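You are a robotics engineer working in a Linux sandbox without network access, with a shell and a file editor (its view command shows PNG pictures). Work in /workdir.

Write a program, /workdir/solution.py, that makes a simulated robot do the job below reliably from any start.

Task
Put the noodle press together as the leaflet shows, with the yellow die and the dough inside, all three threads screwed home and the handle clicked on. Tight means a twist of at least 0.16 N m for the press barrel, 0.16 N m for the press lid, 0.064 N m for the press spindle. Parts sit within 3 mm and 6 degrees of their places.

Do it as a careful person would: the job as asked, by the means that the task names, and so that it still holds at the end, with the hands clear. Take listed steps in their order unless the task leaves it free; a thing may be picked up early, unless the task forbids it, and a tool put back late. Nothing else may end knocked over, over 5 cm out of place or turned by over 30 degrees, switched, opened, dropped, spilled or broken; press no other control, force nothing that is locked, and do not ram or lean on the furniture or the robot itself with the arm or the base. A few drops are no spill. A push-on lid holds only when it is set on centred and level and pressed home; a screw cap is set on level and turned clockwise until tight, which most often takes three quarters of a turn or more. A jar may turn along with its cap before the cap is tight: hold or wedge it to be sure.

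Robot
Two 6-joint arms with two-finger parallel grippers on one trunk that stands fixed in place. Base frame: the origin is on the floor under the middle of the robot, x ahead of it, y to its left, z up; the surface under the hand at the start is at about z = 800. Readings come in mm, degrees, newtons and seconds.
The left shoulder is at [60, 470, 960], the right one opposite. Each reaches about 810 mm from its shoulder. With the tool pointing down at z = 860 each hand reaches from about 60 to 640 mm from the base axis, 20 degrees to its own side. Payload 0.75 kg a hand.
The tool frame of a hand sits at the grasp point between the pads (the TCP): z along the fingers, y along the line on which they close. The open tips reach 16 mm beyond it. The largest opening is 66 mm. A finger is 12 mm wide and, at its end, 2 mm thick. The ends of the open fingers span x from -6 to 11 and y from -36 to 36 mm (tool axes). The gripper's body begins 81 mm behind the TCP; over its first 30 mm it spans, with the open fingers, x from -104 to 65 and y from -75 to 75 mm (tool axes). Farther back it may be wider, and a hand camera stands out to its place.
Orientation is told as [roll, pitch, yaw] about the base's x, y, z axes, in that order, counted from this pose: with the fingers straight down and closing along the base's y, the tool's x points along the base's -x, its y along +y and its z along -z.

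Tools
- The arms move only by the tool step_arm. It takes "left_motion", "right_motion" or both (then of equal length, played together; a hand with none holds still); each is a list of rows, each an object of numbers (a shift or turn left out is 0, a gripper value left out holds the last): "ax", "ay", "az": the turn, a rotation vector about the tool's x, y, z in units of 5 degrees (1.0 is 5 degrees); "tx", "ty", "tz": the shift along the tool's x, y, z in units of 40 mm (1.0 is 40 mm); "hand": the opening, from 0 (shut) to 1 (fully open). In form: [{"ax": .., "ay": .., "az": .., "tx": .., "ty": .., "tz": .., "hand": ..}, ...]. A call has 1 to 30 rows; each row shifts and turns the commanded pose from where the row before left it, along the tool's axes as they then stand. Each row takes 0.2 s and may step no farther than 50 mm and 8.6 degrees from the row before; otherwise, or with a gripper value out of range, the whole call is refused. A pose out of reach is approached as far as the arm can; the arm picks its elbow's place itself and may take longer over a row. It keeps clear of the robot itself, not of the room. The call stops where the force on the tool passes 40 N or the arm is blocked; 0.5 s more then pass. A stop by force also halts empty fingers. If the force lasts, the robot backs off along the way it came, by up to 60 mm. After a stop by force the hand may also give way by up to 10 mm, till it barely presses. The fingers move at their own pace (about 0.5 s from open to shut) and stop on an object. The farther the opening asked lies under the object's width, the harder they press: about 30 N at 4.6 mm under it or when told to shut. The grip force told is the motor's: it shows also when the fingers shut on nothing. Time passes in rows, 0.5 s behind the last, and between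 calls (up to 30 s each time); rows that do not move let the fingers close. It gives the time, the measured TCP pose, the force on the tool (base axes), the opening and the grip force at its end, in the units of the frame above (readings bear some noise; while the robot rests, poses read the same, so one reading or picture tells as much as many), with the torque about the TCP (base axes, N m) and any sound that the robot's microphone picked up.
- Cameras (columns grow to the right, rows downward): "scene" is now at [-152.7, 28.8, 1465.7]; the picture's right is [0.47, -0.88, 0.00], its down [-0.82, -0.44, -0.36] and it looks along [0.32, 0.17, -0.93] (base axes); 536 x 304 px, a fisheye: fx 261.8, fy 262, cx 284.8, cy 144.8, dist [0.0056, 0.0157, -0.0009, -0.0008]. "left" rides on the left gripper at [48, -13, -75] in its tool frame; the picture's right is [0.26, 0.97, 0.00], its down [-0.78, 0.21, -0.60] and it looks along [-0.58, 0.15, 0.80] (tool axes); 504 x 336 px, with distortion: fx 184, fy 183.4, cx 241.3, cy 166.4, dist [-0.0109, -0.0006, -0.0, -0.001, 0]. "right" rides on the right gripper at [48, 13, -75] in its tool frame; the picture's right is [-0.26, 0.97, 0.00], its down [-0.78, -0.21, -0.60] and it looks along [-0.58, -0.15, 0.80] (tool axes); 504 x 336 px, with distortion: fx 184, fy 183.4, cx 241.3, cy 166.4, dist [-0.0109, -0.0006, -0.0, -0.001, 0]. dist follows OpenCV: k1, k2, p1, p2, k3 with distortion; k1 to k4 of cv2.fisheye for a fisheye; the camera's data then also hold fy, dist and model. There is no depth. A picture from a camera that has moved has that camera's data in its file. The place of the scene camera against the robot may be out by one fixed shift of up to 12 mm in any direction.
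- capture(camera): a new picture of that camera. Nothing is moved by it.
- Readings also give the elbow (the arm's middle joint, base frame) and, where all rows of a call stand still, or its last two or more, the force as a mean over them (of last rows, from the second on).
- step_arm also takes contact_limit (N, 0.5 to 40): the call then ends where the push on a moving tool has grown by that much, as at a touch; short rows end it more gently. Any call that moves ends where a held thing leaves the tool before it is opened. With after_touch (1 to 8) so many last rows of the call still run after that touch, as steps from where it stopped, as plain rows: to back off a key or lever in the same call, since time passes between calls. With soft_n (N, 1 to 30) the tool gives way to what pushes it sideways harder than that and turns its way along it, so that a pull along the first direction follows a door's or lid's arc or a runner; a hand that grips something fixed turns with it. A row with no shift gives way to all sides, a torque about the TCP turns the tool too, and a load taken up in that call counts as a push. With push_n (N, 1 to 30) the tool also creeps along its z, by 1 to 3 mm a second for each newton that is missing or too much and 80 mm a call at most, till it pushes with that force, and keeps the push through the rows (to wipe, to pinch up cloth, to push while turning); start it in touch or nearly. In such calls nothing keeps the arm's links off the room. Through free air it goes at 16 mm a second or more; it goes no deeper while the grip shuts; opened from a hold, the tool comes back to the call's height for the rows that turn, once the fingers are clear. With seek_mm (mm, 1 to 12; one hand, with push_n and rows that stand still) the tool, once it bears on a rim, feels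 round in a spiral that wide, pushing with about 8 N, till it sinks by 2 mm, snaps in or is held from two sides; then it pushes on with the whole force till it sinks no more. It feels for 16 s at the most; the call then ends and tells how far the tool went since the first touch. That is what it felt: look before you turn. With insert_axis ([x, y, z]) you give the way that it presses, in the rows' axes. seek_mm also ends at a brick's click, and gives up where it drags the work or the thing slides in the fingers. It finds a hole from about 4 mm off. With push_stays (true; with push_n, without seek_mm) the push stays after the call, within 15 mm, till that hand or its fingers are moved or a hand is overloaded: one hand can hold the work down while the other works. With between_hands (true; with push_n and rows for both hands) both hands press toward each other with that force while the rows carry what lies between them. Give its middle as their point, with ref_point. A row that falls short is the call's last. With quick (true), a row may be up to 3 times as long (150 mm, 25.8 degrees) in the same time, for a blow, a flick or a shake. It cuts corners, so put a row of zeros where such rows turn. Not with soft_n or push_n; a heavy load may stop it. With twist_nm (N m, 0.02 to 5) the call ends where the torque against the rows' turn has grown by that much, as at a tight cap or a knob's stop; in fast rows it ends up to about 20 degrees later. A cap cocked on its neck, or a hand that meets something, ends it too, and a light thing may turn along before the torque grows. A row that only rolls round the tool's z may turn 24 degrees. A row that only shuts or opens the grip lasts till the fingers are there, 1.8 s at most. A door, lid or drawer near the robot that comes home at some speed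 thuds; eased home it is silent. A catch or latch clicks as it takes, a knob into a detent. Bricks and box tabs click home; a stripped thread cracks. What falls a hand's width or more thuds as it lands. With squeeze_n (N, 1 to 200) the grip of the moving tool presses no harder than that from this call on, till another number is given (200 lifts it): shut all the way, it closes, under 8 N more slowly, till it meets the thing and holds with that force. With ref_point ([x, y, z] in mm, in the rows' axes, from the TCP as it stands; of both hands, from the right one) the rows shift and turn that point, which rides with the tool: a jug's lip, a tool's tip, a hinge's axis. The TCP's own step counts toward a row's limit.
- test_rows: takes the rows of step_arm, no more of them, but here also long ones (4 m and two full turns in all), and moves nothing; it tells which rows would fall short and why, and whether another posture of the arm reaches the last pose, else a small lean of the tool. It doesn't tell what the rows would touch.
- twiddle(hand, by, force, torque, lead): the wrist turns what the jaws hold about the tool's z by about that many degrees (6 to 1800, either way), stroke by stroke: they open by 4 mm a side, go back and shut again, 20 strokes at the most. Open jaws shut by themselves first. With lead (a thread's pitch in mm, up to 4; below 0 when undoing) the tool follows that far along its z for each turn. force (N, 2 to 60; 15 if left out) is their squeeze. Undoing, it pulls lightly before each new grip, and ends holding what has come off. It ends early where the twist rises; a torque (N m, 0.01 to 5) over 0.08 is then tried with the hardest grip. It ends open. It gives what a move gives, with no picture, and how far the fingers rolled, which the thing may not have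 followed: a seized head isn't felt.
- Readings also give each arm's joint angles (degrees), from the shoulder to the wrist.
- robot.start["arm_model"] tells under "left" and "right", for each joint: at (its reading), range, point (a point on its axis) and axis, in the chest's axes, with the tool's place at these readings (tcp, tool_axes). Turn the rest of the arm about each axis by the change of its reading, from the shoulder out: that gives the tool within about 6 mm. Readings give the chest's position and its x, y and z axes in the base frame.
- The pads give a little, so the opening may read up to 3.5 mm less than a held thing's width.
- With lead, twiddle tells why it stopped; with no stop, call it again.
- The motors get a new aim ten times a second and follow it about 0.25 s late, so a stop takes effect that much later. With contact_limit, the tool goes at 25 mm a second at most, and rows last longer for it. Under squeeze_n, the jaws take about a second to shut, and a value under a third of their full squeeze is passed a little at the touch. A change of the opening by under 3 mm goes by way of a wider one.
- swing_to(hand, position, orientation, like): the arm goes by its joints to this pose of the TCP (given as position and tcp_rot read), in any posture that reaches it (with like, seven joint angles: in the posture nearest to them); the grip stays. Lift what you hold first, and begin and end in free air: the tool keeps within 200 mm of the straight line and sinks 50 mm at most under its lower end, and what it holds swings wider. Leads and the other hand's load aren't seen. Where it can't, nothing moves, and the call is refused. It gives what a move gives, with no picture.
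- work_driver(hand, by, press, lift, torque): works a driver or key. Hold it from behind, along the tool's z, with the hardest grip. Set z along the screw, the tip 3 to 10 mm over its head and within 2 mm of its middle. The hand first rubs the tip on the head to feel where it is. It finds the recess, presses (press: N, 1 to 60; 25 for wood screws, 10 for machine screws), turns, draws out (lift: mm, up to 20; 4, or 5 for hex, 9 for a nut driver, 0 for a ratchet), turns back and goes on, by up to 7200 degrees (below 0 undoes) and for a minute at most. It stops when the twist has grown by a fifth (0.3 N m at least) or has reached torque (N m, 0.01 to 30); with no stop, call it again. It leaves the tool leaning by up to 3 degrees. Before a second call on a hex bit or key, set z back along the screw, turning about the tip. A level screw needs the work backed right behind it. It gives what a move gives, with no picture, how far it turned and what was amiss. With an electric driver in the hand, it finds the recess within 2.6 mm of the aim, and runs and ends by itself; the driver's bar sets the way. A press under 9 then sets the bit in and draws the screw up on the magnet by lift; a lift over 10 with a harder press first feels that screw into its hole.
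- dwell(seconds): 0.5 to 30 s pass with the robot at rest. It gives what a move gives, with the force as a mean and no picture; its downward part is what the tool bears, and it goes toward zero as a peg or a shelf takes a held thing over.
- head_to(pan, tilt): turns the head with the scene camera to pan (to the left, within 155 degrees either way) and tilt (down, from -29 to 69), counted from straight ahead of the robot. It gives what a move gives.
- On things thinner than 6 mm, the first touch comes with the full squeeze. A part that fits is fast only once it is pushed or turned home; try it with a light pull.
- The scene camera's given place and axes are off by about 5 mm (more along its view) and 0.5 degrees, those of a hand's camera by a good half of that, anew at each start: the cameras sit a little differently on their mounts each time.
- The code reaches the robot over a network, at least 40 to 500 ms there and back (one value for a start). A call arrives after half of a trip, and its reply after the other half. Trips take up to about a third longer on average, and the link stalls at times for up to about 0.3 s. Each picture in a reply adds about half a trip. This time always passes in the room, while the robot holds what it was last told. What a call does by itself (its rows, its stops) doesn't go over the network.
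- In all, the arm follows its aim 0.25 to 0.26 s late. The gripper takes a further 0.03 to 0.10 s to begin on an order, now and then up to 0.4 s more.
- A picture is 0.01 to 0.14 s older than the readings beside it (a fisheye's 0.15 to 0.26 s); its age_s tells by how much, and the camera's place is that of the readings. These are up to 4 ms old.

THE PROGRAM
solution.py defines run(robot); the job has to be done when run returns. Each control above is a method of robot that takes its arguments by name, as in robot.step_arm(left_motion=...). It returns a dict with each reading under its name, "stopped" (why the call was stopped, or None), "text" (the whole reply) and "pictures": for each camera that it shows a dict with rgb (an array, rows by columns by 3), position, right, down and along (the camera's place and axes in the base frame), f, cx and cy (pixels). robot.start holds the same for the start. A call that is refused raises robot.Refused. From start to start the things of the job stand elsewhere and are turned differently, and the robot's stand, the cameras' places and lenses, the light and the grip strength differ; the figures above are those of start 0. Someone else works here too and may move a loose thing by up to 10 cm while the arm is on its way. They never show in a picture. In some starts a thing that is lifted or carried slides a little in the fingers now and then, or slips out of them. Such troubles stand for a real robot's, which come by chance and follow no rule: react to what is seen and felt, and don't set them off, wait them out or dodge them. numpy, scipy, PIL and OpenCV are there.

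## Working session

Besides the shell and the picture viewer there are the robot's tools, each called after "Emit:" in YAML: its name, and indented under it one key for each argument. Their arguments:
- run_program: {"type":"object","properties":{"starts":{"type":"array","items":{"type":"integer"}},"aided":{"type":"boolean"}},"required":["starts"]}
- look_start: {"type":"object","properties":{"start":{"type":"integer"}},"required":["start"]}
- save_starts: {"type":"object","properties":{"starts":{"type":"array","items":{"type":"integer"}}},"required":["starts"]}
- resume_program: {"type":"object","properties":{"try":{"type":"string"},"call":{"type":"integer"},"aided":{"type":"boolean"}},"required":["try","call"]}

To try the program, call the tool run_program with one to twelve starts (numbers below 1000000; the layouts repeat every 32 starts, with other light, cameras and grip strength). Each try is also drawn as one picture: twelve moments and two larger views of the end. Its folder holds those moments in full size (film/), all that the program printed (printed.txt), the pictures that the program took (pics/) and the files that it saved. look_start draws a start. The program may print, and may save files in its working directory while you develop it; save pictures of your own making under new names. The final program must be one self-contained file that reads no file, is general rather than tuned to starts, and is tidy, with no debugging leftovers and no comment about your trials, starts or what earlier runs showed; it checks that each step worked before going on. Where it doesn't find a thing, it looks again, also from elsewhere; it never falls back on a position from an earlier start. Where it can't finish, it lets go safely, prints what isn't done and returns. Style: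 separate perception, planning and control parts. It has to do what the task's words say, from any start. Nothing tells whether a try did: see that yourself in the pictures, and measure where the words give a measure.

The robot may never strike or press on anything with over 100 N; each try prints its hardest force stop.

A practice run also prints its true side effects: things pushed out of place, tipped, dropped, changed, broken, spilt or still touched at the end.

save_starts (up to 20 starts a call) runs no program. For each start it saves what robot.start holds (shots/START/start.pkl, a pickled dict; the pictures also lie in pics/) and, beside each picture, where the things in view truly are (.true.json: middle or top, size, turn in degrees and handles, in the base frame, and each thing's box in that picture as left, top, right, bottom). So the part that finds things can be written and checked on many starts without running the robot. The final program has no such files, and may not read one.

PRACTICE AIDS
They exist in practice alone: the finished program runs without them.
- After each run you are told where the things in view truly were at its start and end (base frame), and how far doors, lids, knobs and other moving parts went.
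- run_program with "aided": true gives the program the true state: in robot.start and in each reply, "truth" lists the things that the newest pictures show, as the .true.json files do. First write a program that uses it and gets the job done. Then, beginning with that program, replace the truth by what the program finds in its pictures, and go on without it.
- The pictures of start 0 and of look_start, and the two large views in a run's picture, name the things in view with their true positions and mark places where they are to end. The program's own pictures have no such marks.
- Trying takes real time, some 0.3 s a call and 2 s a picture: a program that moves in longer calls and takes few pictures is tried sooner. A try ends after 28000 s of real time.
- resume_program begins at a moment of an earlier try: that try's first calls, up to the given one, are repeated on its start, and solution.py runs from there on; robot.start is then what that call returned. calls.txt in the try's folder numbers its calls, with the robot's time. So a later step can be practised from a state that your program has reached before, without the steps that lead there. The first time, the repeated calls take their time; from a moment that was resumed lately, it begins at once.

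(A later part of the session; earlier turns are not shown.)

```bash
cd /workdir; cat src/d_scene.py src/f_control.py
```

```text
# ======================================================================================
# Perception: what stands where
# ======================================================================================

def tiles(xs, ys, step, level=COUNTER + BOARD / 2):
    """The middles of the squares that cover a stretch of the counter."""
    return [np.array([x, y, level]) for x in np.arange(*xs, step) + step / 2 for y in np.arange(*ys, step) + step / 2]


def find_large(view, part, centres, reach, screens=()):
    """The best fit of a large upright thing in a single view."""
    fits = [refine([view], part.solids, fit.pose, (15, 15, 5, 0.7, 0.7, 5), (6, 4, 3, 2, 1, 0.8), screens)
            for fit in distinct(part, search(view, part, centres, reach, screens), 3, 1)]
    return max(fits, key=lambda fit: fit.score, default=Fit(np.eye(4)))


def settled(part, where, views, screens):
    """A fitted pose made to agree with how things rest: truly upright if nearly so, and the right end up."""
    other_end = where @ shift(z=part.height) @ turn(X, 180)
    if part is BARREL and tilt(where) > 60 and thread_on_top(views, where, screens) < 0:
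        where = other_end
    if part in (BARREL, DOUGH) and tilt(where) > 110:
        where = where @ shift(z=part.height) @ turn(X, 180)
    if tilt(where) < 5.5:
        where = about(apply(where @ part.grips[0].tool @ PINCH, 0 * Z), swing(where[:3, 2], Z)) @ where
    return where


class Ground:
    """A map of the counter from the hands' views: where it is bare, and where its front edge runs."""
    CELL = 4.0
    XS, YS = np.arange(132, 780, CELL), np.arange(-520, 760, CELL)

    def __init__(self, views, screens, stand):
        cells = np.stack(np.meshgrid(self.XS, self.YS, [COUNTER + 2], indexing="ij"), -1)[:, :, 0]
        lights = []
        for view in views:
            light, uv = blur(view.rgb.max(2).astype(np.float32), 0.7), view.project(cells)
            hidden = (sample(view.covered(view.screens + screens), uv) > 0) | ((uv < 0) | (uv > view.size - 1)).any(-1)
            hidden |= (cells - view.eye) @ view.camera[:3, 2] < 20
            lights.append(np.ma.array(sample(light / np.percentile(light, 97), uv), mask=hidden))
        lights = np.ma.stack(lights)
        middling = np.ma.median(lights, 0)
        known = np.float32(~np.ma.getmaskarray(middling))
        filled = np.where(known, middling.filled(0), (blur(middling.filled(0) * known, 4) + 1e-3) / (blur(known, 4) + 1e-3))
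        self.bright = cv2.morphologyEx(np.uint8(filled > 0.5), cv2.MORPH_OPEN, np.ones((3, 3)))

        darkening = np.ma.clip(np.ma.log((lights[:, :-2] + 0.05) / (lights[:, 2:] + 0.05)), -0.3, 0.3)
        darkening = darkening[:, :, np.abs(self.YS - 100) < 400].mean((0, 2)).filled(0) * (self.XS[1:-1] < stand[0, 3] - 50)
        self.edge = self.XS[1:-1][np.flatnonzero(darkening >= 0.75 * darkening.max())[-1]]
        bare = np.uint8((self.bright == 0) & (self.XS > self.edge)[:, None])
        self.rooms = self.CELL * cv2.distanceTransform(np.pad(bare, 1), cv2.DIST_L2, 5)[1:-1, 1:-1]

    def _at(self, image, points):
        return image[tuple(np.clip(np.round((points[..., k] - steps[0]) / self.CELL).astype(int), 0, len(steps) - 1)
                           for k, steps in enumerate((self.XS, self.YS)))]

    def room(self, points):
        """How far the bare counter reaches round the points."""
        return self._at(self.rooms, points)

    def floor(self, points, part, where):
        """The height of the floor under the points, judged by a part that rests on it or on a board."""
        on_board = self._at(self.bright, apply(where, part.skin)).mean() > 0.6 and not 8 < tilt(where) < 70
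        return part.lowest(where) + BOARD * self._at(self.bright, points) * (not on_board)


class Scene:
    """What is known of the things on the counter."""

    def __init__(self, calibration):
        self.calibration = calibration
        self.places = {}        # loose things: their poses
        self.fitted = {}        # parts on the press: their poses in the stand's frame
        self.fast = []          # those of them that are screwed home
        self.ground = None

    @property
    def stand(self):
        return self.calibration.stand()

    def landmark(self):
        """The stand and what is fast on it, in the stand's frame."""
        return STAND.solids + [solid for part in self.fast for solid in placed(part.solids, self.fitted[part])]

    def others(self, *without):
        """The solids of all things but the landmark."""
        poses = {**self.places, **{part: self.stand @ where for part, where in self.fitted.items() if part not in self.fast}}
        return [solid for part, where in poses.items() if part not in without for solid in placed(part.solids, where)]

    def things(self, *without):
        return placed(self.landmark(), self.stand) + self.others(*without)

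    def obstacles(self, *without):
        """What to keep clear of on the way: the things, what lies low on the counter, and what stands at its back."""
        if self.ground is None:
            return self.things(*without) + [box(0, 1500, -1500, 1500, 0, COUNTER + 112)]
        return self.things(*without) + [box(0, 1500, -1500, 1500, 0, COUNTER + 28),
                                        box(self.ground.edge + 470, 1500, -1500, 1500, 0, COUNTER + 300)]

    def find(self, part, searched, views):
        """Looks for a part all over the counter: the searched views name places, and all views judge them."""
        screens, tried, best = self.things(part), [], Fit(np.eye(4))
        for view in searched:
            size = 180 if view.fisheye else 120
            centres = tiles((self.ground.edge - 10, self.ground.edge + 440), (-460, 660), size) + [apply(self.stand, 70 * Z)]
            centres = [centre for centre in centres if (centre - view.eye) @ view.camera[:3, 2] > 0.5 * norm(centre - view.eye)]
            fits = search(view, part, centres, size / 2, screens) if centres else []
            first = len(tried)
            for fit in fits:
                middle = part.middle(fit.pose)
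                if len(tried) >= first + 5 or fit.score < 0.4 * fits[0].score:
                    break
                if any(norm(middle - other) < 40 for other in tried):
                    continue
                tried.append(middle)
                seeing = witnesses(part, fit.pose, views, screens)
                if len(seeing) > 1:
                    fit = examine(part, seeing, np.r_[middle[:2], part.lowest(fit.pose)], 30, screens, slack=3)
                    if fit.score > best.score and self.possible(part, fit.pose):
                        best = fit
                    if best.score > part.sure + 0.12:
                        return best
            if best.score > part.sure:
                break
        return best

    def possible(self, part, where):
        """Whether the part could be there: not sunk into the counter or into another thing."""
        middle = part.middle(where)[None]
        return part.lowest(where) > COUNTER - 16 and all(solid.distance(middle)[0] > 0 for solid in self.things(part))


# ======================================================================================
# Control
# ======================================================================================

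def told_tool(reply, side):
    turned = Rotation.from_euler("xyz", reply[side + "_tcp_rot"], degrees=True).as_matrix()
    return pose(reply[side + "_position"], turned @ DOWN[:3, :3])


def row(step):
    return dict(zip(("tx", "ty", "tz", "ax", "ay", "az"), map(float, np.r_[step[:3] / 40, step[3:] / 5])))


STILL = {"tz": 0.0}


class Hand:
    """Moves one arm to true poses, allowing for the calibration and for the friction of the joints."""
    FRICTION = np.array([0.12, 0.58, 0.42, 0.14, 0.24, 0.08])
    LEAST_STEP = np.array([0.1, 0.16, 0.14, 0.16, 0.2, 0.25])
    SAG = np.array([0, -0.5, 0.2, 0, 0, 0])

    def __init__(self, robot, side, arm, calibration):
        self.robot, self.side, self.arm, self.calibration = robot, side, arm, calibration
        self.reach = Reach(side, calibration)
        self.band = self.FRICTION.copy()
        self.wound = np.zeros(6)        # where each joint is in its dead band, from -1 to 1
        self.read(robot.start)

    def read(self, reply):
        self.reply = reply
        self.q = self.sharpened(np.delete(reply[self.side + "_joint angles"], 2), told_tool(reply, self.side))
        self.opening = reply[self.side + "_opening"]
        self.force = np.array(reply[self.side + "_ft_force"])
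        self.torque = np.array(reply[self.side + "_ft_torque"])
        return reply

    def sharpened(self, q, tool):
        """Joint angles near q that agree with the tool's pose, which is told more finely."""
        scale = np.array([1, 1, 1, 2, 2, 2])
        here = self.arm.forward(q)
        jacobian = np.array([offset(here, self.arm.forward(q + 0.01 * e)) * scale for e in np.eye(6)]).T / 0.01
        return q + np.linalg.solve(jacobian.T @ jacobian + 0.3 * np.eye(6), jacobian.T @ (offset(here, tool) * scale))

    @property
    def tool(self):
        return self.calibration.tool(self.side, self.q)

    def call(self, rows, **options):
        return self.read(self.robot.step_arm(**{self.side + "_motion": rows}, **options))

    def follow(self, path, rest=0, opening=None, **options):
        """Runs through a list of joint readings; False if the arm was stopped on the way."""
        begin, wound = self.q, self.wound
        previous, rows = begin, []
        aim = self.arm.forward(begin + self.SAG + self.band * wound)
        for q in path:
            change = q - previous
            wound = np.where(np.abs(change) > 0.02, np.sign(change), wound)
            goal = self.arm.forward(q + self.SAG + self.band * wound)
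            step = offset(aim, goal)
            count = int(np.ceil(max(norm(step[:3]) / 49, norm(step[3:]) / 8.4, 1e-9)))
            for k in range(count):
                part = offset(aim, goal) / (count - k)
                rows.append(row(part))
                aim = nudge(aim, part)
            previous = q
        rows += [STILL] * rest
        if opening is not None:
            rows[0] = dict(rows[0], hand=float(opening / MAX_OPENING))
        for first in range(0, len(rows), 30):
            reply = self.call(rows[first:first + 30], **options)
            if reply["stopped"] or any("out of reach" in key for key in reply):
                self.wound = np.zeros(6)
                return False
        self.note_lag(begin, path[-1], wound)
        return True

    def note_lag(self, begin, goal, wound):
        """Joints that moved are at the edge of their dead band; the others are somewhere inside it."""
        moved, swung = self.q - begin, np.abs(wound - self.wound)
        if np.abs(moved).max() < 8:
            beyond = np.clip((self.q - goal) * wound, -0.4, 0.4) + 0.03
            self.band = np.clip(self.band - 0.12 * beyond * swung, 0.3 * self.FRICTION, 2 * self.FRICTION)
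        inside = np.clip(wound + (goal - self.q) / self.band, -1, 1)
        self.wound = np.where((np.abs(moved) > 0.05) & (moved * wound > 0), wound, inside)

    def line(self, goal, pace=30.0, turn_pace=6.0):
        """Joint readings along the straight way to a true pose, or None if it leaves the arm's reach."""
        start = self.tool
        step = offset(start, goal)
        count = int(np.ceil(max(norm(step[:3]) / pace, norm(step[3:]) / turn_pace, 1e-9)))
        path = [self.calibration.joints(self.side, nudge(start, step * (k + 1) / count)) for k in range(count)]
        return None if any(q is None for q in path) else path

    def settle(self, goal, within=1.0, tries=4):
        """Takes out what is left between the tool and its goal; joints that are near enough stay put."""
        for _ in range(tries):
            left = offset(self.tool, goal)
            q = self.calibration.joints(self.side, goal)
            if q is None:
                return False
            off = np.abs(q - self.q) > self.LEAST_STEP
            if not off.any() or (norm(left[:3] * [1, 1, 0.6]) < within and norm(left[3:5]) < 0.7 * within):
                break
            if not self.follow([np.where(off, q, self.q)]):
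                return False
        return True

    def slide(self, goal, within=None, pace=30.0, **options):
        path = self.line(goal, pace)
        if path is None or not self.follow(path, **options):
            return False
        return within is None or self.settle(goal, within)

    def sweep(self, q, **options):
        """Moves by the joints to those readings."""
        travel = norm(self.arm.forward(q)[:3, 3] - self.arm.forward(self.q)[:3, 3])
        count = int(np.ceil(max(np.abs(q - self.q).max() / 7.5, travel / 40, 1)))
        return self.follow([self.q + (q - self.q) * (k + 1) / count for k in range(count)], **options)

    def travel(self, corners, pace=40.0):
        """Moves by the joints through those postures; False if the arm was stopped or did not get there."""
        path = []
        for a, b in zip([self.q] + corners, corners):
            if np.abs(b - a).max() > 0.01:
                path += self.reach.between(a, b, pace)
        if path and not self.follow(path, rest=1):
            return False
        if np.abs(self.q - corners[-1]).max() > 20:
            goal = self.arm.forward(corners[-1] + self.SAG)
            turned = Rotation.from_matrix(goal[:3, :3] @ DOWN[:3, :3].T).as_euler("xyz", degrees=True)
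            try:
                self.read(self.robot.swing_to(hand=self.side, position=goal[:3, 3].tolist(), orientation=turned.tolist(),
                                              like=np.insert(corners[-1], 2, 0).tolist()))
            except self.robot.Refused:
                return False
            self.wound = np.zeros(6)
        return np.abs(self.q - corners[-1]).max() <= 20

    def open_to(self, width, **options):
        return self.call([{"hand": float(np.clip(width / MAX_OPENING, 0, 1))}], **options)

    def look(self):
        picture = self.robot.capture(camera=self.side)["pictures"][self.side]
        self.q = self.sharpened(self.q, told_pose(picture) @ inv(self.calibration.mounts[self.side]))
        return View(picture, self.calibration.camera(self.side, self.q), placed(fingers(self.opening), self.tool))
```

```bash
cd /workdir; cat src/e_planning.py
```

```text
# ======================================================================================
# Planning
# ======================================================================================

PLENTY = 40.0       # clearances beyond this are not told apart
STANDOFF = 45.0     # from how far back a part is approached
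HOVER = 12.0        # how far over the press a part is lined up


@lru_cache(maxsize=None)
def gripper_skin(opening):
    """Points on the gripper in the tool's frame, densest at the fingertips."""
    blades = fingers(opening)
    tips = np.vstack([blade.skin(4) for blade in blades[::2]])
    return np.vstack([tips[tips[:, 2] > -8]] + [blade.skin(13) for blade in blades] + [part.skin(26) for part in PALM])


def clearance(points, solids):
    """For each point, how far it is from the solids."""
    gaps = np.full(len(points), 2 * PLENTY)
    low, high = points.min(0), points.max(0)
    for solid in solids:
        middle, radius = solid.ball
        if norm(middle - np.clip(middle, low, high)) < radius + 2 * PLENTY:
            near = ((points - middle) ** 2).sum(1) < (radius + 2 * PLENTY) ** 2
            gaps[near] = np.minimum(gaps[near], solid.distance(points[near]))
    return gaps


def aimed(bearing, lean, spin=0.0):
    """The orientation of a tool that points down, leans towards a bearing and is rolled about itself."""
    return turn(Z, bearing) @ turn(Y, -lean) @ DOWN @ turn(Z, spin)


def cheapest(options, surcharge):
    """Of (cost, option) pairs, the best once a surcharge is added that is slow to work out."""
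    best = (np.inf, None)
    for cost, option in sorted(options, key=lambda pair: pair[0]):
        if cost >= best[0]:
            break
        best = min(best, (cost + surcharge(option), option), key=lambda pair: pair[0])
    return best


class Reach:
    """Tells where one arm can go, and by which way."""
    FOREARM = 32.0
    SIGHT = unit([-0.31, 0, 0.95])      # in the tool's frame: the camera looks this way over the fingertips

    def __init__(self, side, calibration):
        self.side, self.calibration, self.arm = side, calibration, calibration.arms[side]

    def joints(self, tool):
        q = self.calibration.joints(self.side, tool)
        return q if q is not None and self.arm.room(q) > 2 else None

    def strain(self, q):
        """How poorly the arm is placed for fine work: stretched, near a joint's end or with a straight wrist."""
        return (2.0 * ramp(q[2] - self.arm.crank, 50, 12) ** 2 + 1.5 * ramp(self.arm.room(q), 12, 0) ** 2
                + 2.0 * ramp(abs(q[4]), 28, 5) ** 2 + (q[3] / 90) ** 2 + 0.2 * (q[5] / 180) ** 2)

    def effort(self, *tools):
        """The greatest strain on a short way through those poses."""
        postures = []
        for tool in tools:
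            postures.append(self.joints(tool))
            if postures[-1] is None or np.abs(postures[-1] - postures[0]).max() > 45:
                return np.inf
        return max(self.strain(q) for q in postures)

    def gap(self, q, opening, obstacles, load=None):
        """The clearance of the forearm, the gripper and its load (points in the tool's frame)."""
        elbow, wrist, tool = self.arm.links(q + self.calibration.errors(self.side, q))
        skin = gripper_skin(2 * round(opening / 2))
        points = apply(tool, skin if load is None else np.vstack([skin, load]))
        return min(clearance(points, obstacles + [TRUNK]).min(), PLENTY,
                   clearance(np.linspace(elbow, wrist, 8), obstacles).min() - self.FOREARM)

    def crowding(self, tool, opening, things, floor):
        """The cost of working that near to the things and the floor; farther from the tips, more room is needed."""
        skin = gripper_skin(2 * round(opening / 2))
        points = apply(tool, skin)
        needed = 1.5 + 0.09 * np.linalg.norm(skin[:, ::2] - PINCH[:3:2, 3], axis=1)
        aside = (clearance(points, things + [TRUNK]) - needed).min()
        above = points[:, 2] - floor(points) - needed
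        q = self.joints(tool)
        elbow, wrist, _ = self.arm.links(q + self.calibration.errors(self.side, q))
        forearm = np.linspace(elbow, wrist, 8)
        arm = min(clearance(forearm, things + [TRUNK]).min(), forearm[:, 2].min() - COUNTER - 28) - self.FOREARM - 12
        if min(aside, above.min(), arm) < 0:
            return np.inf
        return 1.5 * ramp(min(aside, arm), 14, 0) ** 2 + 0.6 * ramp(above[skin[:, 2] < -20].min(), 20, 0) + ramp(above.min(), 3, 0)

    def between(self, start, goal, pace):
        """Joint readings from start (left out) to goal, the tool moving by about pace in each."""
        travel = norm(self.arm.forward(goal)[:3, 3] - self.arm.forward(start)[:3, 3])
        count = int(np.ceil(max(np.abs(goal - start).max() * 5.4 / pace, travel / pace, 1)))
        return list(np.linspace(start, goal, count + 1)[1:])

    def raised(self, q, height, drawn):
        """Readings with the tool lifted to a height, and drawn in towards the shoulder at least that far."""
        tool = self.calibration.tool(self.side, q)
        inward = unit((self.arm.shoulder - tool[:3, 3]) * [1, 1, 0])
        for further in (0, 15, 30, 60, 100, 150):
            lifted = self.joints(pose(inward * (drawn + further) + Z * max(height - tool[2, 3], 0)) @ tool)
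            if lifted is not None and np.abs(lifted - q)[3:].max() < 90:
                return lifted
        return None

    def route(self, start, goal, opening, obstacles, load=None, margin=25.0):
        """Corner postures of the lowest way to the goal that keeps the margin, else of the clearest; or None."""
        ends = [self.calibration.tool(self.side, q)[:3, 3] for q in (start, goal)]
        end_gaps = [self.gap(q, opening, obstacles, load) for q in (start, goal)]

        def spare(corners, beat):
            least = np.inf
            for a, b in zip([start] + corners, corners):
                for q in self.between(a, b, 25):
                    place = self.calibration.tool(self.side, q)[:3, 3]
                    wanted = min([margin] + [gap - 3 + 0.15 * norm(place - end) for gap, end in zip(end_gaps, ends)])
                    least = min(least, self.gap(q, opening, obstacles, load) - wanted)
                    if least < beat:
                        return least
            return least

        top = max(end[2] for end in ends)
        options = [[goal]]
        for drawn, height in product((0, 90), top + np.array([0, 40, 90, 150, 230])):
            up, down = self.raised(start, height, drawn), self.raised(goal, height, drawn)
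            lift, sink = (self.raised(q, min(height, end[2] + 90), 0) for q, end in zip((start, goal), ends))
            options.append([lift, up, down, sink, goal] if drawn else [up, down, goal])
        best, most = None, -0.6 * margin
        for corners in options:
            corners = [q for q in corners if q is not None]
            if (least := spare(corners, most)) > most:
                best, most = corners, least
                if most >= 0:
                    break
        return best

    def viewpoints(self, target, distance, obstacles, screens, start, earlier=(), slant=33.0):
        """Postures from which the camera sees the target, the best first; earlier lines of sight are shunned."""
        bearing = heading(target - self.arm.shoulder)
        around = target + 12 * np.array([X, -X, Y, -Y])
        options = []
        for swung, lean, spin in product((0, -30, 30, -60, 60), (-15, 0, 15, 30, 45, 60), (0, -50, 50, -100, 100, -150, 150)):
            tool = aimed(bearing + swung, lean, spin)
            sight = tool[:3, :3] @ self.SIGHT
            eye = target - sight * distance
            tool[:3, 3] = eye - tool[:3, :3] @ self.calibration.mounts[self.side][:3, 3]
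            q = self.joints(tool)
            if q is not None:
                alike = sum(4 * ramp(angle_between(sight, other), 50, 0) ** 2 for other in earlier)
                hidden = np.mean(np.min([solid.entry(eye, around) for solid in screens] + [np.ones(4)], 0) < 0.9)
                cost = ((angle_between(sight, -Z) - slant) / 18) ** 2 + np.abs(q - start).max() / 150
                options.append((cost + alike + 12 * hidden + 0.5 * self.strain(q), q))
        for _, q in sorted(options, key=lambda option: option[0]):
            if self.gap(q, MAX_OPENING, obstacles) > 22:
                yield q


@dataclass
class Grasp:
    """A planned pick: the part's pose is turned about its axis so that the grip applies as it stands."""
    side: str
    where: np.ndarray
    grip: Grip

    @property
    def tool(self):
        return self.where @ self.grip.tool

    @property
    def opening(self):
        return min(MAX_OPENING, self.grip.width + 18)


@lru_cache(maxsize=None)
def fits_round(part, grip):
    """Whether the fingers can get to a grip and close on it without meeting the part elsewhere."""
    widths = (grip.width + 2, (grip.width + min(MAX_OPENING, grip.width + 18)) / 2, min(MAX_OPENING, grip.width + 18))
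    ways = [(0, width) for width in widths] + [(back, widths[-1]) for back in (8, 16, 28)]
    return all(clearance(apply(grip.tool @ shift(z=-back), gripper_skin(2 * round(width / 2))), part.solids).min() > 0.3
               for back, width in ways)


class Planner:
    """Chooses grasps, the way a part is set on or put down, and the place for the press."""
    TURNS = [turn(Z, angle) for angle in range(0, 360, 15)]

    def __init__(self, scene, reaches):
        self.scene, self.reaches = scene, reaches
        self.blocked = []       # tool poses that the hand did not get to

    def grasp(self, part, where, further, things=None, sides=("left", "right")):
        """The best grasp and its cost; further(side, grip) is the cost of what follows."""
        things = self.scene.things(part) if things is None else things
        ends = [where] + [where @ shift(z=part.height) @ turn(X, 180)] * (part is DOUGH)
        spins = self.TURNS[::12] if part is HANDLE else self.TURNS
        further = lru_cache(maxsize=None)(further)
        options = []
        for side, end, spin, grip in product(sides, ends, spins, part.grips):
            grasp = Grasp(side, end @ spin, grip)
            tool = grasp.tool
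            askew = abs(tool[2, 1])
            if tool[2, 2] > -0.3 or askew > 0.45 or not fits_round(part, grip):
                continue
            effort = self.reaches[side].effort(tool, tool @ shift(z=-STANDOFF), shift(z=20) @ tool)
            shunned = sum(3 for other in self.blocked
                          if norm(other[:3, 3] - tool[:3, 3]) < 25 and abs(other[:3, 1] @ tool[:3, 1]) > 0.85)
            options.append((grip.cost + 0.6 * effort + 3 * askew + shunned, grasp))

        def surcharge(grasp):
            cost = further(grasp.side, grasp.grip)
            for back, opening, weight in ((0, grasp.opening, 1), (20, grasp.opening, 0), (STANDOFF, MAX_OPENING, 0)):
                if np.isfinite(cost):
                    crowding = self.reaches[grasp.side].crowding(grasp.tool @ shift(z=-back), opening, things,
                                                                 lambda points: self.scene.ground.floor(points, part, where))
                    cost += crowding if weight or np.isinf(crowding) else 0
            return cost

        return cheapest(options, surcharge)

    def placing(self, side, part, tool, width, goals, above):
        """The cost and the best of the goal poses, turned about the vertical, for a part held by that tool pose."""
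        reach, things = self.reaches[side], self.scene.things(part)
        options = []
        for (cost, goal), spin in product(goals, self.TURNS):
            where = about(part.middle(goal), spin) @ goal
            at = where @ tool
            options.append((cost + reach.effort(shift(z=above) @ at, at, at @ shift(z=-20)), where))
        return cheapest(options, lambda where: reach.crowding(where @ tool, min(width + 8, MAX_OPENING), things,
                                                              lambda points: COUNTER + BOARD * (self.scene.ground.room(points) < 4)))

    def setting_on(self, side, step, tool, width):
        level = step.rim - 4 if step.part is PISTON else max(step.rest, step.rim - 22)
        return self.placing(side, step.part, tool, width, [(0, self.scene.stand @ shift(z=level))], step.rim + HOVER + 8 - level)

    def lowest_level(self, step, where, tool, width):
        """How deep a part can be brought before the fingers, about to open, come near the press."""
        points = apply(inv(self.scene.stand) @ where @ tool, gripper_skin(2 * round(min(width + 5, MAX_OPENING) / 2)))
        level = step.rim - 4
        while level > step.rest and clearance(points + Z * (level - 1 + COUNTER - where[2, 3]), self.scene.landmark()).min() > 1.5:
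            level -= 1
        return max(level, step.rest)

    def direct(self, step):
        """The best grasp with which a part can be set on at once, and its cost."""
        return self.grasp(step.part, self.scene.places[step.part],
                          lambda side, grip: self.setting_on(side, step, grip.tool, grip.width)[0] + 0.7 * (side == "right"))

    def rests(self, part):
        """Poses on the bare counter from which the left hand can take a part well, with their costs."""
        ground, things, reach = self.scene.ground, self.scene.things(part), self.reaches["left"]
        radius = 30 if part is HANDLE else np.hypot(*part.skin[:, :2].T).max()
        spots = np.array(tiles((ground.edge + 35, 600), (-160, 640), 16, COUNTER))
        spots = spots[ground.room(spots) > radius + 10]
        free = np.min([clearance(spots + Z * height, things) for height in (5, 35, 66)], 0) - (57 if part is HANDLE else radius)
        options = []
        for spot, gap in zip(spots[free > 15], free[free > 15]):
            tool = pose(spot + Z * part.grips[0].tool[2, 3], aimed(heading(spot - reach.arm.shoulder), 0))
            cost = 0.6 * reach.effort(tool @ shift(z=-STANDOFF)) + ramp(gap, 50, 15) + ramp(spot[0] - ground.edge, 110, 35)
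            options.append((cost + norm(spot - self.scene.stand[:3, 3]) / 500, spot))
        chosen = []
        for cost, spot in sorted(options, key=lambda option: option[0]):
            if np.isfinite(cost) and all(norm(spot - other) > 45 for _, other in chosen):
                chosen.append((cost, spot))
        return chosen[:14]

    def putting_down(self, side, part, tool, width, rests):
        """The cost and the pose for putting a held part down: upright, or on its side if it is held upside down."""
        upside_down = tool[2, 2] > 0.3
        if not upside_down:
            posture = part.resting(0)
        elif part is HANDLE:
            posture = part.resting(90)
        else:
            toward = turn(Z, 90 - heading(tool[:3, 2]))
            posture = part.resting(-90) @ toward
        return self.placing(side, part, tool, width, [(cost, pose(spot) @ posture) for cost, spot in rests], 30)

    def relay(self, part):
        """The best grasp for bringing a part to a better place, and its cost."""
        rests = self.rests(part)
        return self.grasp(part, self.scene.places[part],
                          lambda side, grip: self.putting_down(side, part, grip.tool, grip.width, rests)[0])

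    def turning(self, step, level):
        """The cost and the grasp for turning a part on the press from above; a slight lean spares a stretched arm."""
        grip, reach = step.part.grips[0], self.reaches["left"]
        seat = self.scene.stand @ shift(z=level)
        pinch = apply(seat @ grip.tool @ PINCH, 0 * Z)
        sideways = np.cross(unit((pinch - reach.arm.shoulder) * [1, 1, 0]), Z)
        options = []
        for lean, spin in product((0, 2, 4, 6), self.TURNS):
            where = about(pinch, rot(sideways * lean)) @ seat @ spin
            tool = where @ grip.tool
            options.append((reach.effort(tool, shift(z=8) @ tool) + 0.25 * lean, Grasp("left", where, grip)))
        return min(options, key=lambda option: option[0])

    def site_cost(self, places):
        """How poorly the arms can work on a press that stands at those places."""
        spans = {}
        for side, step, lean in (("left", STEPS[-2], 0), ("right", STEPS[-1], 50)):
            arm, tool = self.reaches[side].arm, step.part.grips[0].tool
            ahead = np.linalg.norm(places[..., :2] - arm.shoulder[:2], axis=-1) - arm.hand * np.sin(np.radians(lean))
            up = COUNTER + step.rim + tool[2, 3] + arm.hand * np.cos(np.radians(lean)) - arm.shoulder[2]
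            spans[side] = np.hypot(ahead, up) - arm.upper - arm.fore
        return (2.5 * ramp(spans["left"], -50, -5) ** 2 + 10 * ramp(spans["left"], -5, 100)
                + 1.5 * ramp(spans["right"], -45, -5) ** 2 + 4 * ramp(places[..., 0], 290, 240))

    def site(self, gain):
        """A pose on the bare counter that is that much better for the press, with a free way there; or None."""
        stand, ground, others = self.scene.stand, self.scene.ground, self.scene.others(*self.scene.fitted)
        feet = STAND.skin[STAND.skin[:, 2] < 1]
        spots = np.array(tiles((ground.edge + 60, 560), (-60, 660), 6, COUNTER))
        gains = self.site_cost(stand[:3, 3]) - self.site_cost(spots) - np.linalg.norm(spots - stand[:3, 3], axis=1) / 300
        options = []
        for angle in range(-90, 91, 10):
            turned = rot(Z * angle) @ stand[:3, :3]
            good = (gains - abs(angle) / 120 > gain) & (ground.room(spots[:, None] + feet @ turned.T).min(1) > 10)
            options += [(abs(angle) / 120 - better, pose(spot, turned)) for better, spot in zip(gains[good], spots[good])]
        skin = STAND.skin[::3]
        at_first = clearance(apply(stand, skin), others).min()

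        def surcharge(goal):
            gaps = [clearance(apply(nudge(stand, offset(stand, goal) * share), skin), others).min() for share in (1, 0.75, 0.5, 0.25)]
            return np.inf if gaps[0] < 18 or min(gaps) < min(at_first, 12) else ramp(gaps[0], 45, 18)

        cost, goal = cheapest(options, surcharge)
        return goal if cost < -gain else None
```

```bash
cd /workdir; cat dev/lib.py; cat dev/data.py; cat dev/det1.py; cat solution.py
```

```text
"""loads the sources as one namespace + dev tools"""
import glob,pickle,sys,time,os
for _f in sorted(glob.glob('/workdir/src/*.py')): exec(compile(open(_f).read(),_f,'exec'))
np.set_printoptions(precision=2,suppress=True,linewidth=170)
SHAPES={p.name:p.solids for p in PARTS}; SHAPES['stand']=STAND.solids; PART={p.name:p for p in PARTS}
NAMES={'noodle press stand':'stand','yellow noodle die':'die','dough log':'dough','press piston':'piston','press barrel':'barrel','press lid':'lid','press spindle':'spindle','press handle':'handle'}
def draw(view,line,im=None,sc=2,col=(0,255,0)):
    if im is None: im=cv2.resize(view.rgb,None,fx=sc,fy=sc,interpolation=cv2.INTER_CUBIC)
    if line is not None:
        for (u,v),k in zip(line.uv,line.outside): cv2.circle(im,(int((u+.5)*sc*16-8),int((v+.5)*sc*16-8)),9,col if k<0 else (0,200,255),-1,cv2.LINE_AA,4)
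    return im
def tile(ims,cols,path='/workdir/dev/m.png'):
    h=max(i.shape[0] for i in ims);w=max(i.shape[1] for i in ims)
    W=np.zeros((h*((len(ims)+cols-1)//cols),w*cols,3),np.uint8)
    for k,im in enumerate(ims): W[(k//cols)*h:(k//cols)*h+im.shape[0],(k%cols)*w:(k%cols)*w+im.shape[1]]=im
    cv2.imwrite(path,W[...,::-1])
class Spy:
    """logs every call to log.txt and keeps the truth"""
    def __init__(s,robot):
        s._r=robot; s.start=robot.start; s.Refused=robot.Refused; s.f=open('log.txt','w',buffering=1); s.n=0; s.truth={}; s._note(robot.start); s.shots=[]; s.t=0
    def _note(s,rep):
        for t in rep.get('truth') or []: s.truth[NAMES.get(t['name'],t['name'])]=t
    def p(s,*a): print(*a,file=s.f)
    def __getattr__(s,name):
        fn=getattr(s._r,name)
        def call(**kw):
            rep=fn(**kw); s._note(rep)
            if name!='test_rows': s.n+=1
            side=kw.get('hand') or ('left' if 'left_motion' in kw else 'right' if 'right_motion' in kw else 'left' if name=='dwell' else None)
            opts={k[:7]:(len(v) if k.endswith('motion') else np.round(v,2).tolist() if isinstance(v,(list,float)) else v) for k,v in kw.items()}
            if side and name!='test_rows':
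                ex={k:v for k,v in rep.items() if not k.startswith(('left_','right_','chest','head','left j','right j','stops so','stopped in')) and k not in('text','t','stopped','pictures','truth')}
                s.p(f'  #{s.n}',rep['t'],name[:4],opts,rep[side+'_position'],rep[side+'_tcp_rot'],'F',rep[side+'_ft_force'],'T',rep[side+'_ft_torque'],'o',rep[side+'_opening'],rep[side+'_finger_force'],rep['stopped'] or '',ex or '')
            elif name=='capture': s.p(f'  #{s.n} capture',kw['camera'],len(s.shots)); s.shots.append(dict(n=s.n,cam=kw['camera'],pic=rep['pictures'][kw['camera']],truth=rep.get('truth')))
            else: s.p(f'  #{s.n}',name,opts)
            return rep
        return call
    def save(s): pickle.dump(s.shots,open('shots.pkl','wb'))
    def true_pose(s,n):
        t=s.truth[n]; return pose(np.array(t['centre'])-Z*t['size'][2]/2,rot(Z*t['yaw']))
def tilted(hd,tl,sp=0): return turn(Z,hd)@turn(Y,-tl)@DOWN@turn(Z,sp)
def setup(robot):
    arms={h:Arm(h,robot.start) for h in('left','right')}
    rep=robot.dwell(seconds=1)
    pics={h:robot.capture(camera=h)['pictures'][h] for h in arms}
    mounts={h:inv(told_tool(rep,h))@told_pose(pics[h]) for h in arms}
    robot.p({h:np.r_[m[:3,3],rotvec(m)] for h,m in mounts.items()})
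    cal=Calibration(arms,mounts)
    for h in arms: cal.set_mount(h,*fit_mount([(pics[h],rep[h+'_opening'])],mounts[h])); robot.p('mount',cal.state[cal.SLOTS[h]][8:])
    return cal,{h:Hand(robot,h,arms[h],cal) for h in arms}

def goto(robot,H,T,within=None):
    q=H.calibration.joints(H.side,T)
    if q is None or H.arm.room(q)<1: robot.p('NO IK',H.side,T[:3,3],q); return False
    H.sweep(q,rest=1); robot.p('err',offset(T,H.tool),'dq',H.q-q)
    if within: H.settle(T,within); robot.p('settled',offset(T,H.tool))
    return True
def aim_at(c,R,far,lat=-15):
    return pose(np.array(c)-R[:3,:3]@[lat,0,far],R)
def see_stand(robot,H,solids=None,reach=36):
    cal=H.calibration; v=H.look(); S=solids or SHAPES['stand']; g=cal.stand()
    f=refine([v],S,search_stand(v,S,g,reach) if reach else g)
    ok=cal.observe(H.side,H.q,inv(v.camera)@f.pose,f.information)
    robot.p('stand',round(f.score,2),round(f.share,2),ok,'pre',offset(g@shift(z=80),f.pose@shift(z=80)),'post',offset(inv(cal.camera(H.side,H.q))@cal.stand()@shift(z=80),inv(v.camera)@f.pose@shift(z=80)))
    v.camera=cal.camera(H.side,H.q); robot.shots[-1].update(camera=v.camera,q=H.q,opening=H.opening,tool=H.tool)
    return v,f
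def snap(robot,H,tag=''):
    v=H.look(); robot.shots[-1].update(camera=v.camera,q=H.q,opening=H.opening,tool=H.tool,tag=tag); return v
def calibrate(robot,cal,hands,sides=('left','right')):
    c=apply(cal.stand(),[0,0,75])
    for h in sides:
        H=hands[h]; hd=heading(c-H.arm.shoulder)
        views=[(10,140,0,0),(0,110,70,0),(0,110,170,0),(0,100,-80,0),(35,130,0,35),(35,130,0,-30),(0,130,0,0)] if h=='left' else [(45,190,0,0),(45,150,0,25),(45,150,0,-25),(50,150,70,0),(50,150,160,0),(50,150,-70,0)]
        for tl,far,sp,dh in views:
            if goto(robot,H,aim_at(c,tilted(hd+dh,tl,sp),far)): see_stand(robot,H)
        robot.p(cal.state,'\n',np.sqrt(np.diag(cal.covariance)))
        if h!=sides[-1]: goto(robot,H,pose([300,430,1080],DOWN))

def checkpoint(robot,name,cal,hands,**extra):
    rep=robot.dwell(seconds=.5)
    for H in hands.values(): H.read(rep)
    d=dict(n=robot.n,run=os.path.basename(os.getcwd()),state=cal.state,cov=cal.covariance,mounts=cal.mounts,arms={h:H.arm.__dict__ for h,H in hands.items()},wound={h:H.wound for h,H in hands.items()},truth=robot.truth,extra=extra)
    pickle.dump(d,open(f'/workdir/dev/ck/{name}.pkl','wb')); print('checkpoint',name,d['run'],robot.n); robot.p('CHECKPOINT',name,robot.n)
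def restore(robot,name):
    d=pickle.load(open(f'/workdir/dev/ck/{name}.pkl','rb')); arms={}
    for h,a in d['arms'].items(): arms[h]=Arm.__new__(Arm); arms[h].__dict__.update(a)
    cal=Calibration(arms,d['mounts']); cal.state=d['state']; cal.covariance=d['cov']
    hands={h:Hand(robot,h,arms[h],cal) for h in arms}
    for h in hands: hands[h].wound=d['wound'][h]
    robot.n=d['n']; robot.truth={**d['truth'],**robot.truth}
    return cal,hands,d['extra']
def runner(main):
    def run(robot):
        robot=Spy(robot)
        try: main(robot)
        finally: robot.save()
    return run
def tr(robot,*names):
    for n in names:
        t=robot.truth[n]; robot.p('TRUTH',n,t['centre'],'yaw',t['yaw'],'tilt',t['tilt'],t['foot_top_z'])
def wire(view,hulls,im,sc,col=(0,255,0)):
    for H in hulls:
        P=H.skin(3); P=P[(P-view.eye)@view.camera[:3,2]>3]
        uv=(view.project(P)+.5)*sc-.5
        cv2.polylines(im,[cv2.convexHull(np.clip(uv,-3000,3000).astype(np.int32))],True,col,1,cv2.LINE_AA)
    return im
def big(view,sc=2,g=.7): return cv2.resize((255*(view.rgb/255.)**g).astype(np.uint8),None,fx=sc,fy=sc,interpolation=cv2.INTER_CUBIC)

def sview(s):
    return View(s['pic'],s['camera'],placed(fingers(s['opening']),s['tool']))
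def grasp_pose(part,height,azimuth,lean=0):
    """tool pose: TCP on the part's axis at that height; azimuth = base heading of the tool's -x"""
    R=swing(Z,part[:3,2])
    return pose(apply(part,Z*height),R)@turn(Z,azimuth)@turn(Y,-lean)@DOWN
def fit_part(robot,views,name,guess,spread=(20,20,20,8,8,1),sigmas=(4,3,2,2,1.5,1,1,.8),screens=()):
    f=refine(views,SHAPES[name],guess,spread=spread,sigmas=sigmas,screens=screens)
    h=max(s.z1 for s in SHAPES[name][:1 if name=='handle' else 9])
    robot.p('FIT',name,apply(f.pose,Z*h/2),'axis',f.pose[:3,2],'tilt',round(tilt(f.pose),1),'score',round(f.score,2),round(f.share,2)); tr(robot,name)
    robot.shots[-1].setdefault('fits',[]).append((name,f.pose)); return f
def in_hand(robot,H,name,held):
    v=snap(robot,H,'held'); f=fit_part(robot,[v],name,H.tool@held,spread=(5,2,5,3,8,1)); out=inv(H.tool)@f.pose
    robot.p('held',out[:3,3],out[:3,2],'was',held[:3,3],held[:3,2]); return out
def tool_for(H,held,target,azimuth):
    """tool pose that brings the held part's axis onto the target's, tool's -x heading about azimuth"""
    T=target@inv(held); d=azimuth-heading(-T[:3,0])
    return target@turn(Z,d)@inv(held)
def at(robot,H,T): robot.p('at',offset(T,H.tool),'band',H.band)
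def rel(robot,H,held,seat): robot.p('rel',(inv(seat)@H.tool@held)[:3,3],(inv(seat)@H.tool@held)[:3,2])
def orbit(robot,H,name,views,h=None):
    c=np.array(robot.truth[name]['centre']); hd=heading(c-H.arm.shoulder)
    for tl,far,sp,dh in views:
        if goto(robot,H,aim_at(c,tilted(hd+dh,tl,sp),far,-5)): snap(robot,H,'orbit '+name)
def roll(robot,H,deg,step=12,**kw):
    n=int(np.ceil(abs(deg)/step)); return H.call([{'az':deg/n/5}]*n,**kw)
def glide(robot,H,goal,gaps=(10,3,0),**kw):
    for g in gaps:
        if not H.slide(goal@shift(z=-g),pace=12,**kw): break
    at(robot,H,goal)
def regrip(robot,H,name,level,height,az,opening=66):
    cal=H.calibration; part=cal.stand()@shift(z=level); H.open_to(opening)
    H.slide(shift(z=40)@H.tool); g=grasp_pose(part,height,az)
    goto(robot,H,g@shift(z=-30)); v=snap(robot,H,'regrip')
    f=fit_part(robot,[v],name,part,spread=(5,5,5,1,1,1)); g=grasp_pose(pose(f.pose[:3,3]),height,az)
    glide(robot,H,g)
def twiddle(robot,H,name,**kw):
    H.read(robot.twiddle(hand=H.side,**kw)); H.wound=np.zeros(6); snap(robot,H); tr(robot,name,'stand')

def pick(robot,H,name,height,az,opening,lift=70,views=((70,90),(70,0)),axis=Z,lean=0):
    h=robot.truth[name]['size'][2]
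    def G(part): return grasp_pose(pose(apply(part,Z*height),swing(Z,axis)),0,az,lean)
    for k in range(3):
        c=np.array(robot.truth[name]['centre']); part=pose(c,swing(Z,axis))@shift(z=-h/2)@turn(Z,robot.truth[name]['yaw']); vs=[]
        for far,sp in views:
            if goto(robot,H,G(part)@shift(z=-far)@turn(Z,sp)): vs.append(snap(robot,H,'orbit '+name))
        if norm(c-robot.truth[name]['centre'])<4: break
    part=fit_part(robot,vs,name,part,spread=(5,5,2,1,1,1)).pose; part[2,3]+=c[2]-apply(part,Z*h/2)[2]; g=G(part)
    H.open_to(opening); glide(robot,H,g,(25,10,3,0)); snap(robot,H,'open')
    H.open_to(0); snap(robot,H,'shut'); tr(robot,name); assert H.opening>3
    held=inv(H.tool)@part; held[1,3]-=apply(held,Z*height)[1]
    H.slide(shift(z=lift)@H.tool,rest=1); in_hand(robot,H,name,held); return held
def hover(robot,H,name,held,level,az,gaps=(45,25,12),refit=True):
    cal=H.calibration; seat=cal.stand()@shift(z=level)
    goto(robot,H,tool_for(H,held,seat@shift(z=gaps[0]),az))
    for k,gap in enumerate(gaps):
        if k: H.slide(tool_for(H,held,seat@shift(z=gap),az),pace=12)
        v=H.look(); robot.shots[-1].update(camera=v.camera,q=H.q,opening=H.opening,tool=H.tool,tag='hover')
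        v.screens+=placed(SHAPES[name],H.tool@held); cal.loosen_stand(.7,.3); f=refine([v],SHAPES['stand'][:3],cal.stand(),screens=placed(TOWER,cal.stand()))
        ok=cal.observe(H.side,H.q,inv(v.camera)@f.pose,f.information); robot.p('stand',ok,round(f.score,2),round(f.share,2),cal.state[28:])
        v=View(robot.shots[-1]['pic'],cal.camera(H.side,H.q),placed(fingers(H.opening),H.tool))
        f=fit_part(robot,[v],name,H.tool@held,spread=(3,1,2,2,4,1))
        if refit: held=inv(H.tool)@f.pose
        seat=cal.stand()@shift(z=level); rel(robot,H,held,seat)
    return held,seat
TOWER=[]
def set_on(robot,H,name,held,seat,az,depth,push=4,seek=True):
    H.slide(tool_for(H,held,seat@shift(z=depth),az),pace=4,contact_limit=4); rel(robot,H,held,seat); snap(robot,H,'touch'); tr(robot,name)
    if seek:
        H.call([STILL]*2,push_n=push,seek_mm=4); rel(robot,H,held,seat); snap(robot,H,'sought'); tr(robot,name,'stand')
from lib import *
def load(run):
    S=pickle.load(open(run+'/shots.pkl','rb')); C=pickle.load(open(run+'/cal.pkl','rb'))
    arms={h:Arm(h,C['start']) for h in('left','right')}; cal=Calibration(arms,C['mounts']); cal.state=C['state']; cal.covariance=C['cov']
    for s in S:
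        s.setdefault('tag','')
        if 'q' in s:
            s['tool']=cal.tool(s['cam'],s['q']); s['camera']=cal.camera(s['cam'],s['q']); s['view']=sview(s)
        elif s['cam']=='scene': s['view']=View(s['pic'],told_pose(s['pic']))
    return dict(shots=S,cal=cal,truth=C['truth'],start=int(run.split('start')[-1]))
RUNS=sorted(glob.glob('/workdir/runs/02[01]_*'),key=lambda r:int(r.split('start')[-1]))
def crop(view,c,half,size=256,g=.7):
    uv=view.project(c); r=half*view.focal[0]/norm(c-view.eye); k=size/2/r
    M=np.array([[k,0,size/2-k*uv[0]],[0,k,size/2-k*uv[1]]])
    return cv2.warpAffine((255*(view.rgb/255.)**g).astype(np.uint8),M,(size,size),flags=cv2.INTER_CUBIC),M
def mark(im,M,uv,col=(0,255,0)):
    for u,v in uv@M[:,:2].T+M[:,2]: cv2.circle(im,(int(u*16),int(v*16)),10,col,-1,cv2.LINE_AA,4)
from data import *
cv2.setNumThreads(1)
def grid(x0,x1,y0,y1,step,z): return [np.array([x,y,z]) for x in np.arange(x0+step/2,x1+step/2,step) for y in np.arange(y0+step/2,y1+step/2,step)]
bad=[]
for r in RUNS[int(sys.argv[1])::2]:
    d=load(r); v=[s for s in d['shots'] if s['tag']=='head'][0]['view']; T=d['truth']; out=[]
    if d['start'] in(4,5): continue
    HV=[s['view'] for s in d['shots'] if s['tag'] in('arc','over','park','stand')]
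    st=d['cal'].stand(); f=refine([v],STAND.solids,search_stand(v,STAND.solids,st,14),spread=(15,15,15,.7,.7,3),sigmas=(4,3,2,1,.8))
    v.camera=pose(st[:3,3]-f.pose[:3,3])@v.camera
    lf=refine([v],LEAFLET.solids,search(v,LEAFLET,grid(400,800,200,700,100,800),50)[0].pose,spread=(15,15,5,.7,.7,5),sigmas=(6,4,3,2,1,.8))
    scr=placed(STAND.solids,st)+placed(LEAFLET.solids,lf.pose)
    for P in (DIE,LID,HANDLE,BARREL,DOUGH,PISTON,SPINDLE,HOLDER):
        t0=time.process_time()
        F=search(v,P,grid(180,720,-440,640,180,805),90,scr); t1=time.process_time()
        F=distinct(P,F,40,1); K=[]
        for x in F:
            if all(norm(P.middle(x.pose)-P.middle(k.pose))>40 for k in K) and x.score>.4*F[0].score: K.append(x)
        F=K[:5]; R=[]
        for x in F:
            W=witnesses(P,x.pose,HV+[v],scr)
            R.append(examine(P,W,np.r_[P.middle(x.pose)[:2],805],30,scr,3) if len(W)>1 else Fit(x.pose))
        if P is HOLDER: out.append('hol '+' '.join(f'{x.score:.2f}{P.middle(x.pose).round().astype(int)}' for x in sorted(R,key=lambda x:-x.score)[:2])); continue
        c=np.array(T[P.name]['centre']); ok=np.array([norm(P.middle(x.pose)-c)<35 for x in R])
        b=np.array([x.score for x in R]); tl=tilt(R[b.argmax()].pose); tl=min(tl,180-tl) if P is DOUGH else tl
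        g=lambda a:f"{a[ok].max() if ok.any() else 0:.2f}/{a[~ok].max() if (~ok).any() else 0:.2f}"+('!' if not ok[a.argmax()] else '?' if abs(tl-T[P.name]['tilt'])>8 else ' ')
        out.append(f"{P.name[:3]} {ok.argmax() if ok.any() else '-'} {g(b)}")
        if ok[b.argmax()]: scr=scr+placed(P.solids,R[b.argmax()].pose)
        if (~ok).any() and b[~ok].max()>.4: bad.append((d['start'],P.name,float(round(b[~ok].max(),2)),P.middle(R[int(np.argmax(b*~ok))].pose).round().tolist()))
        if r==RUNS[0]: print(P.name,len(P.postures),t1-t0,time.process_time()-t1)
    print(f"{d['start']:2d}",f'{f.score:.2f}',*out,flush=True)
print(*bad,sep='\n')
import sys; sys.path.insert(0,'/workdir/dev')
from lib import *
def obstacles(robot,skip=None):
    o=[]
    for n,t in robot.truth.items():
        if n==skip: continue
        if n=='stand': o+=placed(SHAPES['stand'],robot.true_pose(n))
        elif n in SHAPES or 'die' in n:
            r=max(t['size'][:2] if t['tilt']<30 else t['size'])/2; o.append(Solid('x',t['foot_top_z'][0],t['foot_top_z'][1],r,frame=shift(*t['centre'][:2])))
        elif 'leaflet' in n: o.append(Hull([(x,y,0) for x in(-210,210) for y in(-97,97)]+[(-210,0,265),(210,0,265)]).moved(robot.true_pose(n)))
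    return o
def go(robot,H,q,skip=None):
    t=time.process_time(); c=H.reach.route(H.q,q,66,obstacles(robot)); t=time.process_time()-t
    if c is None: robot.p('NO ROUTE',q); return False
    ok=H.travel(c); robot.p('route',len(c),round(t,2),ok,H.q-q); return ok
def got(robot,H,T):
    q=H.reach.joints(T)
    if q is None: robot.p('NO IK',T[:3,3]); return False
    return go(robot,H,q)
def view(robot,H,c,far,earlier,tag,skip=None,slant=33):
    t=time.process_time()
    for q in H.reach.viewpoints(c,far,obstacles(robot,skip),H.q,earlier,slant):
        robot.p('vp',round(time.process_time()-t,2))
        if go(robot,H,q): return True
        break
    return False
@runner
def run(robot):
    cal,hands=setup(robot); L,R=hands['left'],hands['right']
    robot.head_to(pan=8,tilt=46); robot.capture(camera='scene')
    park={h:pose([270,s*470,1130],aimed(0,0)) for h,s in(('left',1),('right',-1))}
    for h in('right','left'): got(robot,hands[h],park[h]); snap(robot,hands[h],'park')
    for pan,tl in((8,46),(-22,46),(38,46)):
        robot.head_to(pan=pan,tilt=tl); robot.dwell(seconds=.5); robot.capture(camera='scene'); robot.shots[-1]['tag']='head'
    robot.head_to(pan=8,tilt=46)
    cal.set_stand(robot.true_pose('stand')@shift(4,-3)@turn(Z,2),10,4)
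    c=apply(cal.stand(),[0,0,70])
    for h,H in hands.items():
        earlier=[]
        for far,slant in((290,30),(230,35),(200,20),(200,45),(200,30),(200,40),(220,15)) if h=='left' else((300,45),(240,45),(220,35),(220,55),(220,45),(220,30)):
            if view(robot,H,c,far,earlier,'stand','stand',slant):
                v,f=see_stand(robot,H); robot.shots[-1]['tag']='stand'; earlier.append(unit(c-v.eye))
        robot.p(cal.state,'\n',np.sqrt(np.diag(cal.covariance)))
        s=1 if h=='left' else -1
        for y in(130,200,270,470,540):
            if got(robot,H,pose([290,s*y,1140],aimed(0,-12))): snap(robot,H,'arc')
        for y in(130,400):
            if got(robot,H,pose([430,s*y,1120],aimed(-s*30,20,-s*150))) or got(robot,H,pose([430,s*y,1120],aimed(-s*30,20,s*150))): snap(robot,H,'over')
        got(robot,H,park[h])
    for h,H in hands.items():
        for n in('die','dough','piston','barrel','lid','spindle','handle'):
            c=np.array(robot.truth[n]['centre'])
            if (c[1]>40)!=(h=='left'): continue
            earlier=[]
            for far in(230,180):
                c=np.array(robot.truth[n]['centre'])
                if view(robot,H,c,far,earlier,n,n):
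                    v=snap(robot,H,'near '+n); earlier.append(unit(c-v.eye))
        got(robot,H,park[h])
    pickle.dump(dict(state=cal.state,cov=cal.covariance,mounts=cal.mounts,truth=robot.truth,start=robot.start),open('cal.pkl','wb'))
```

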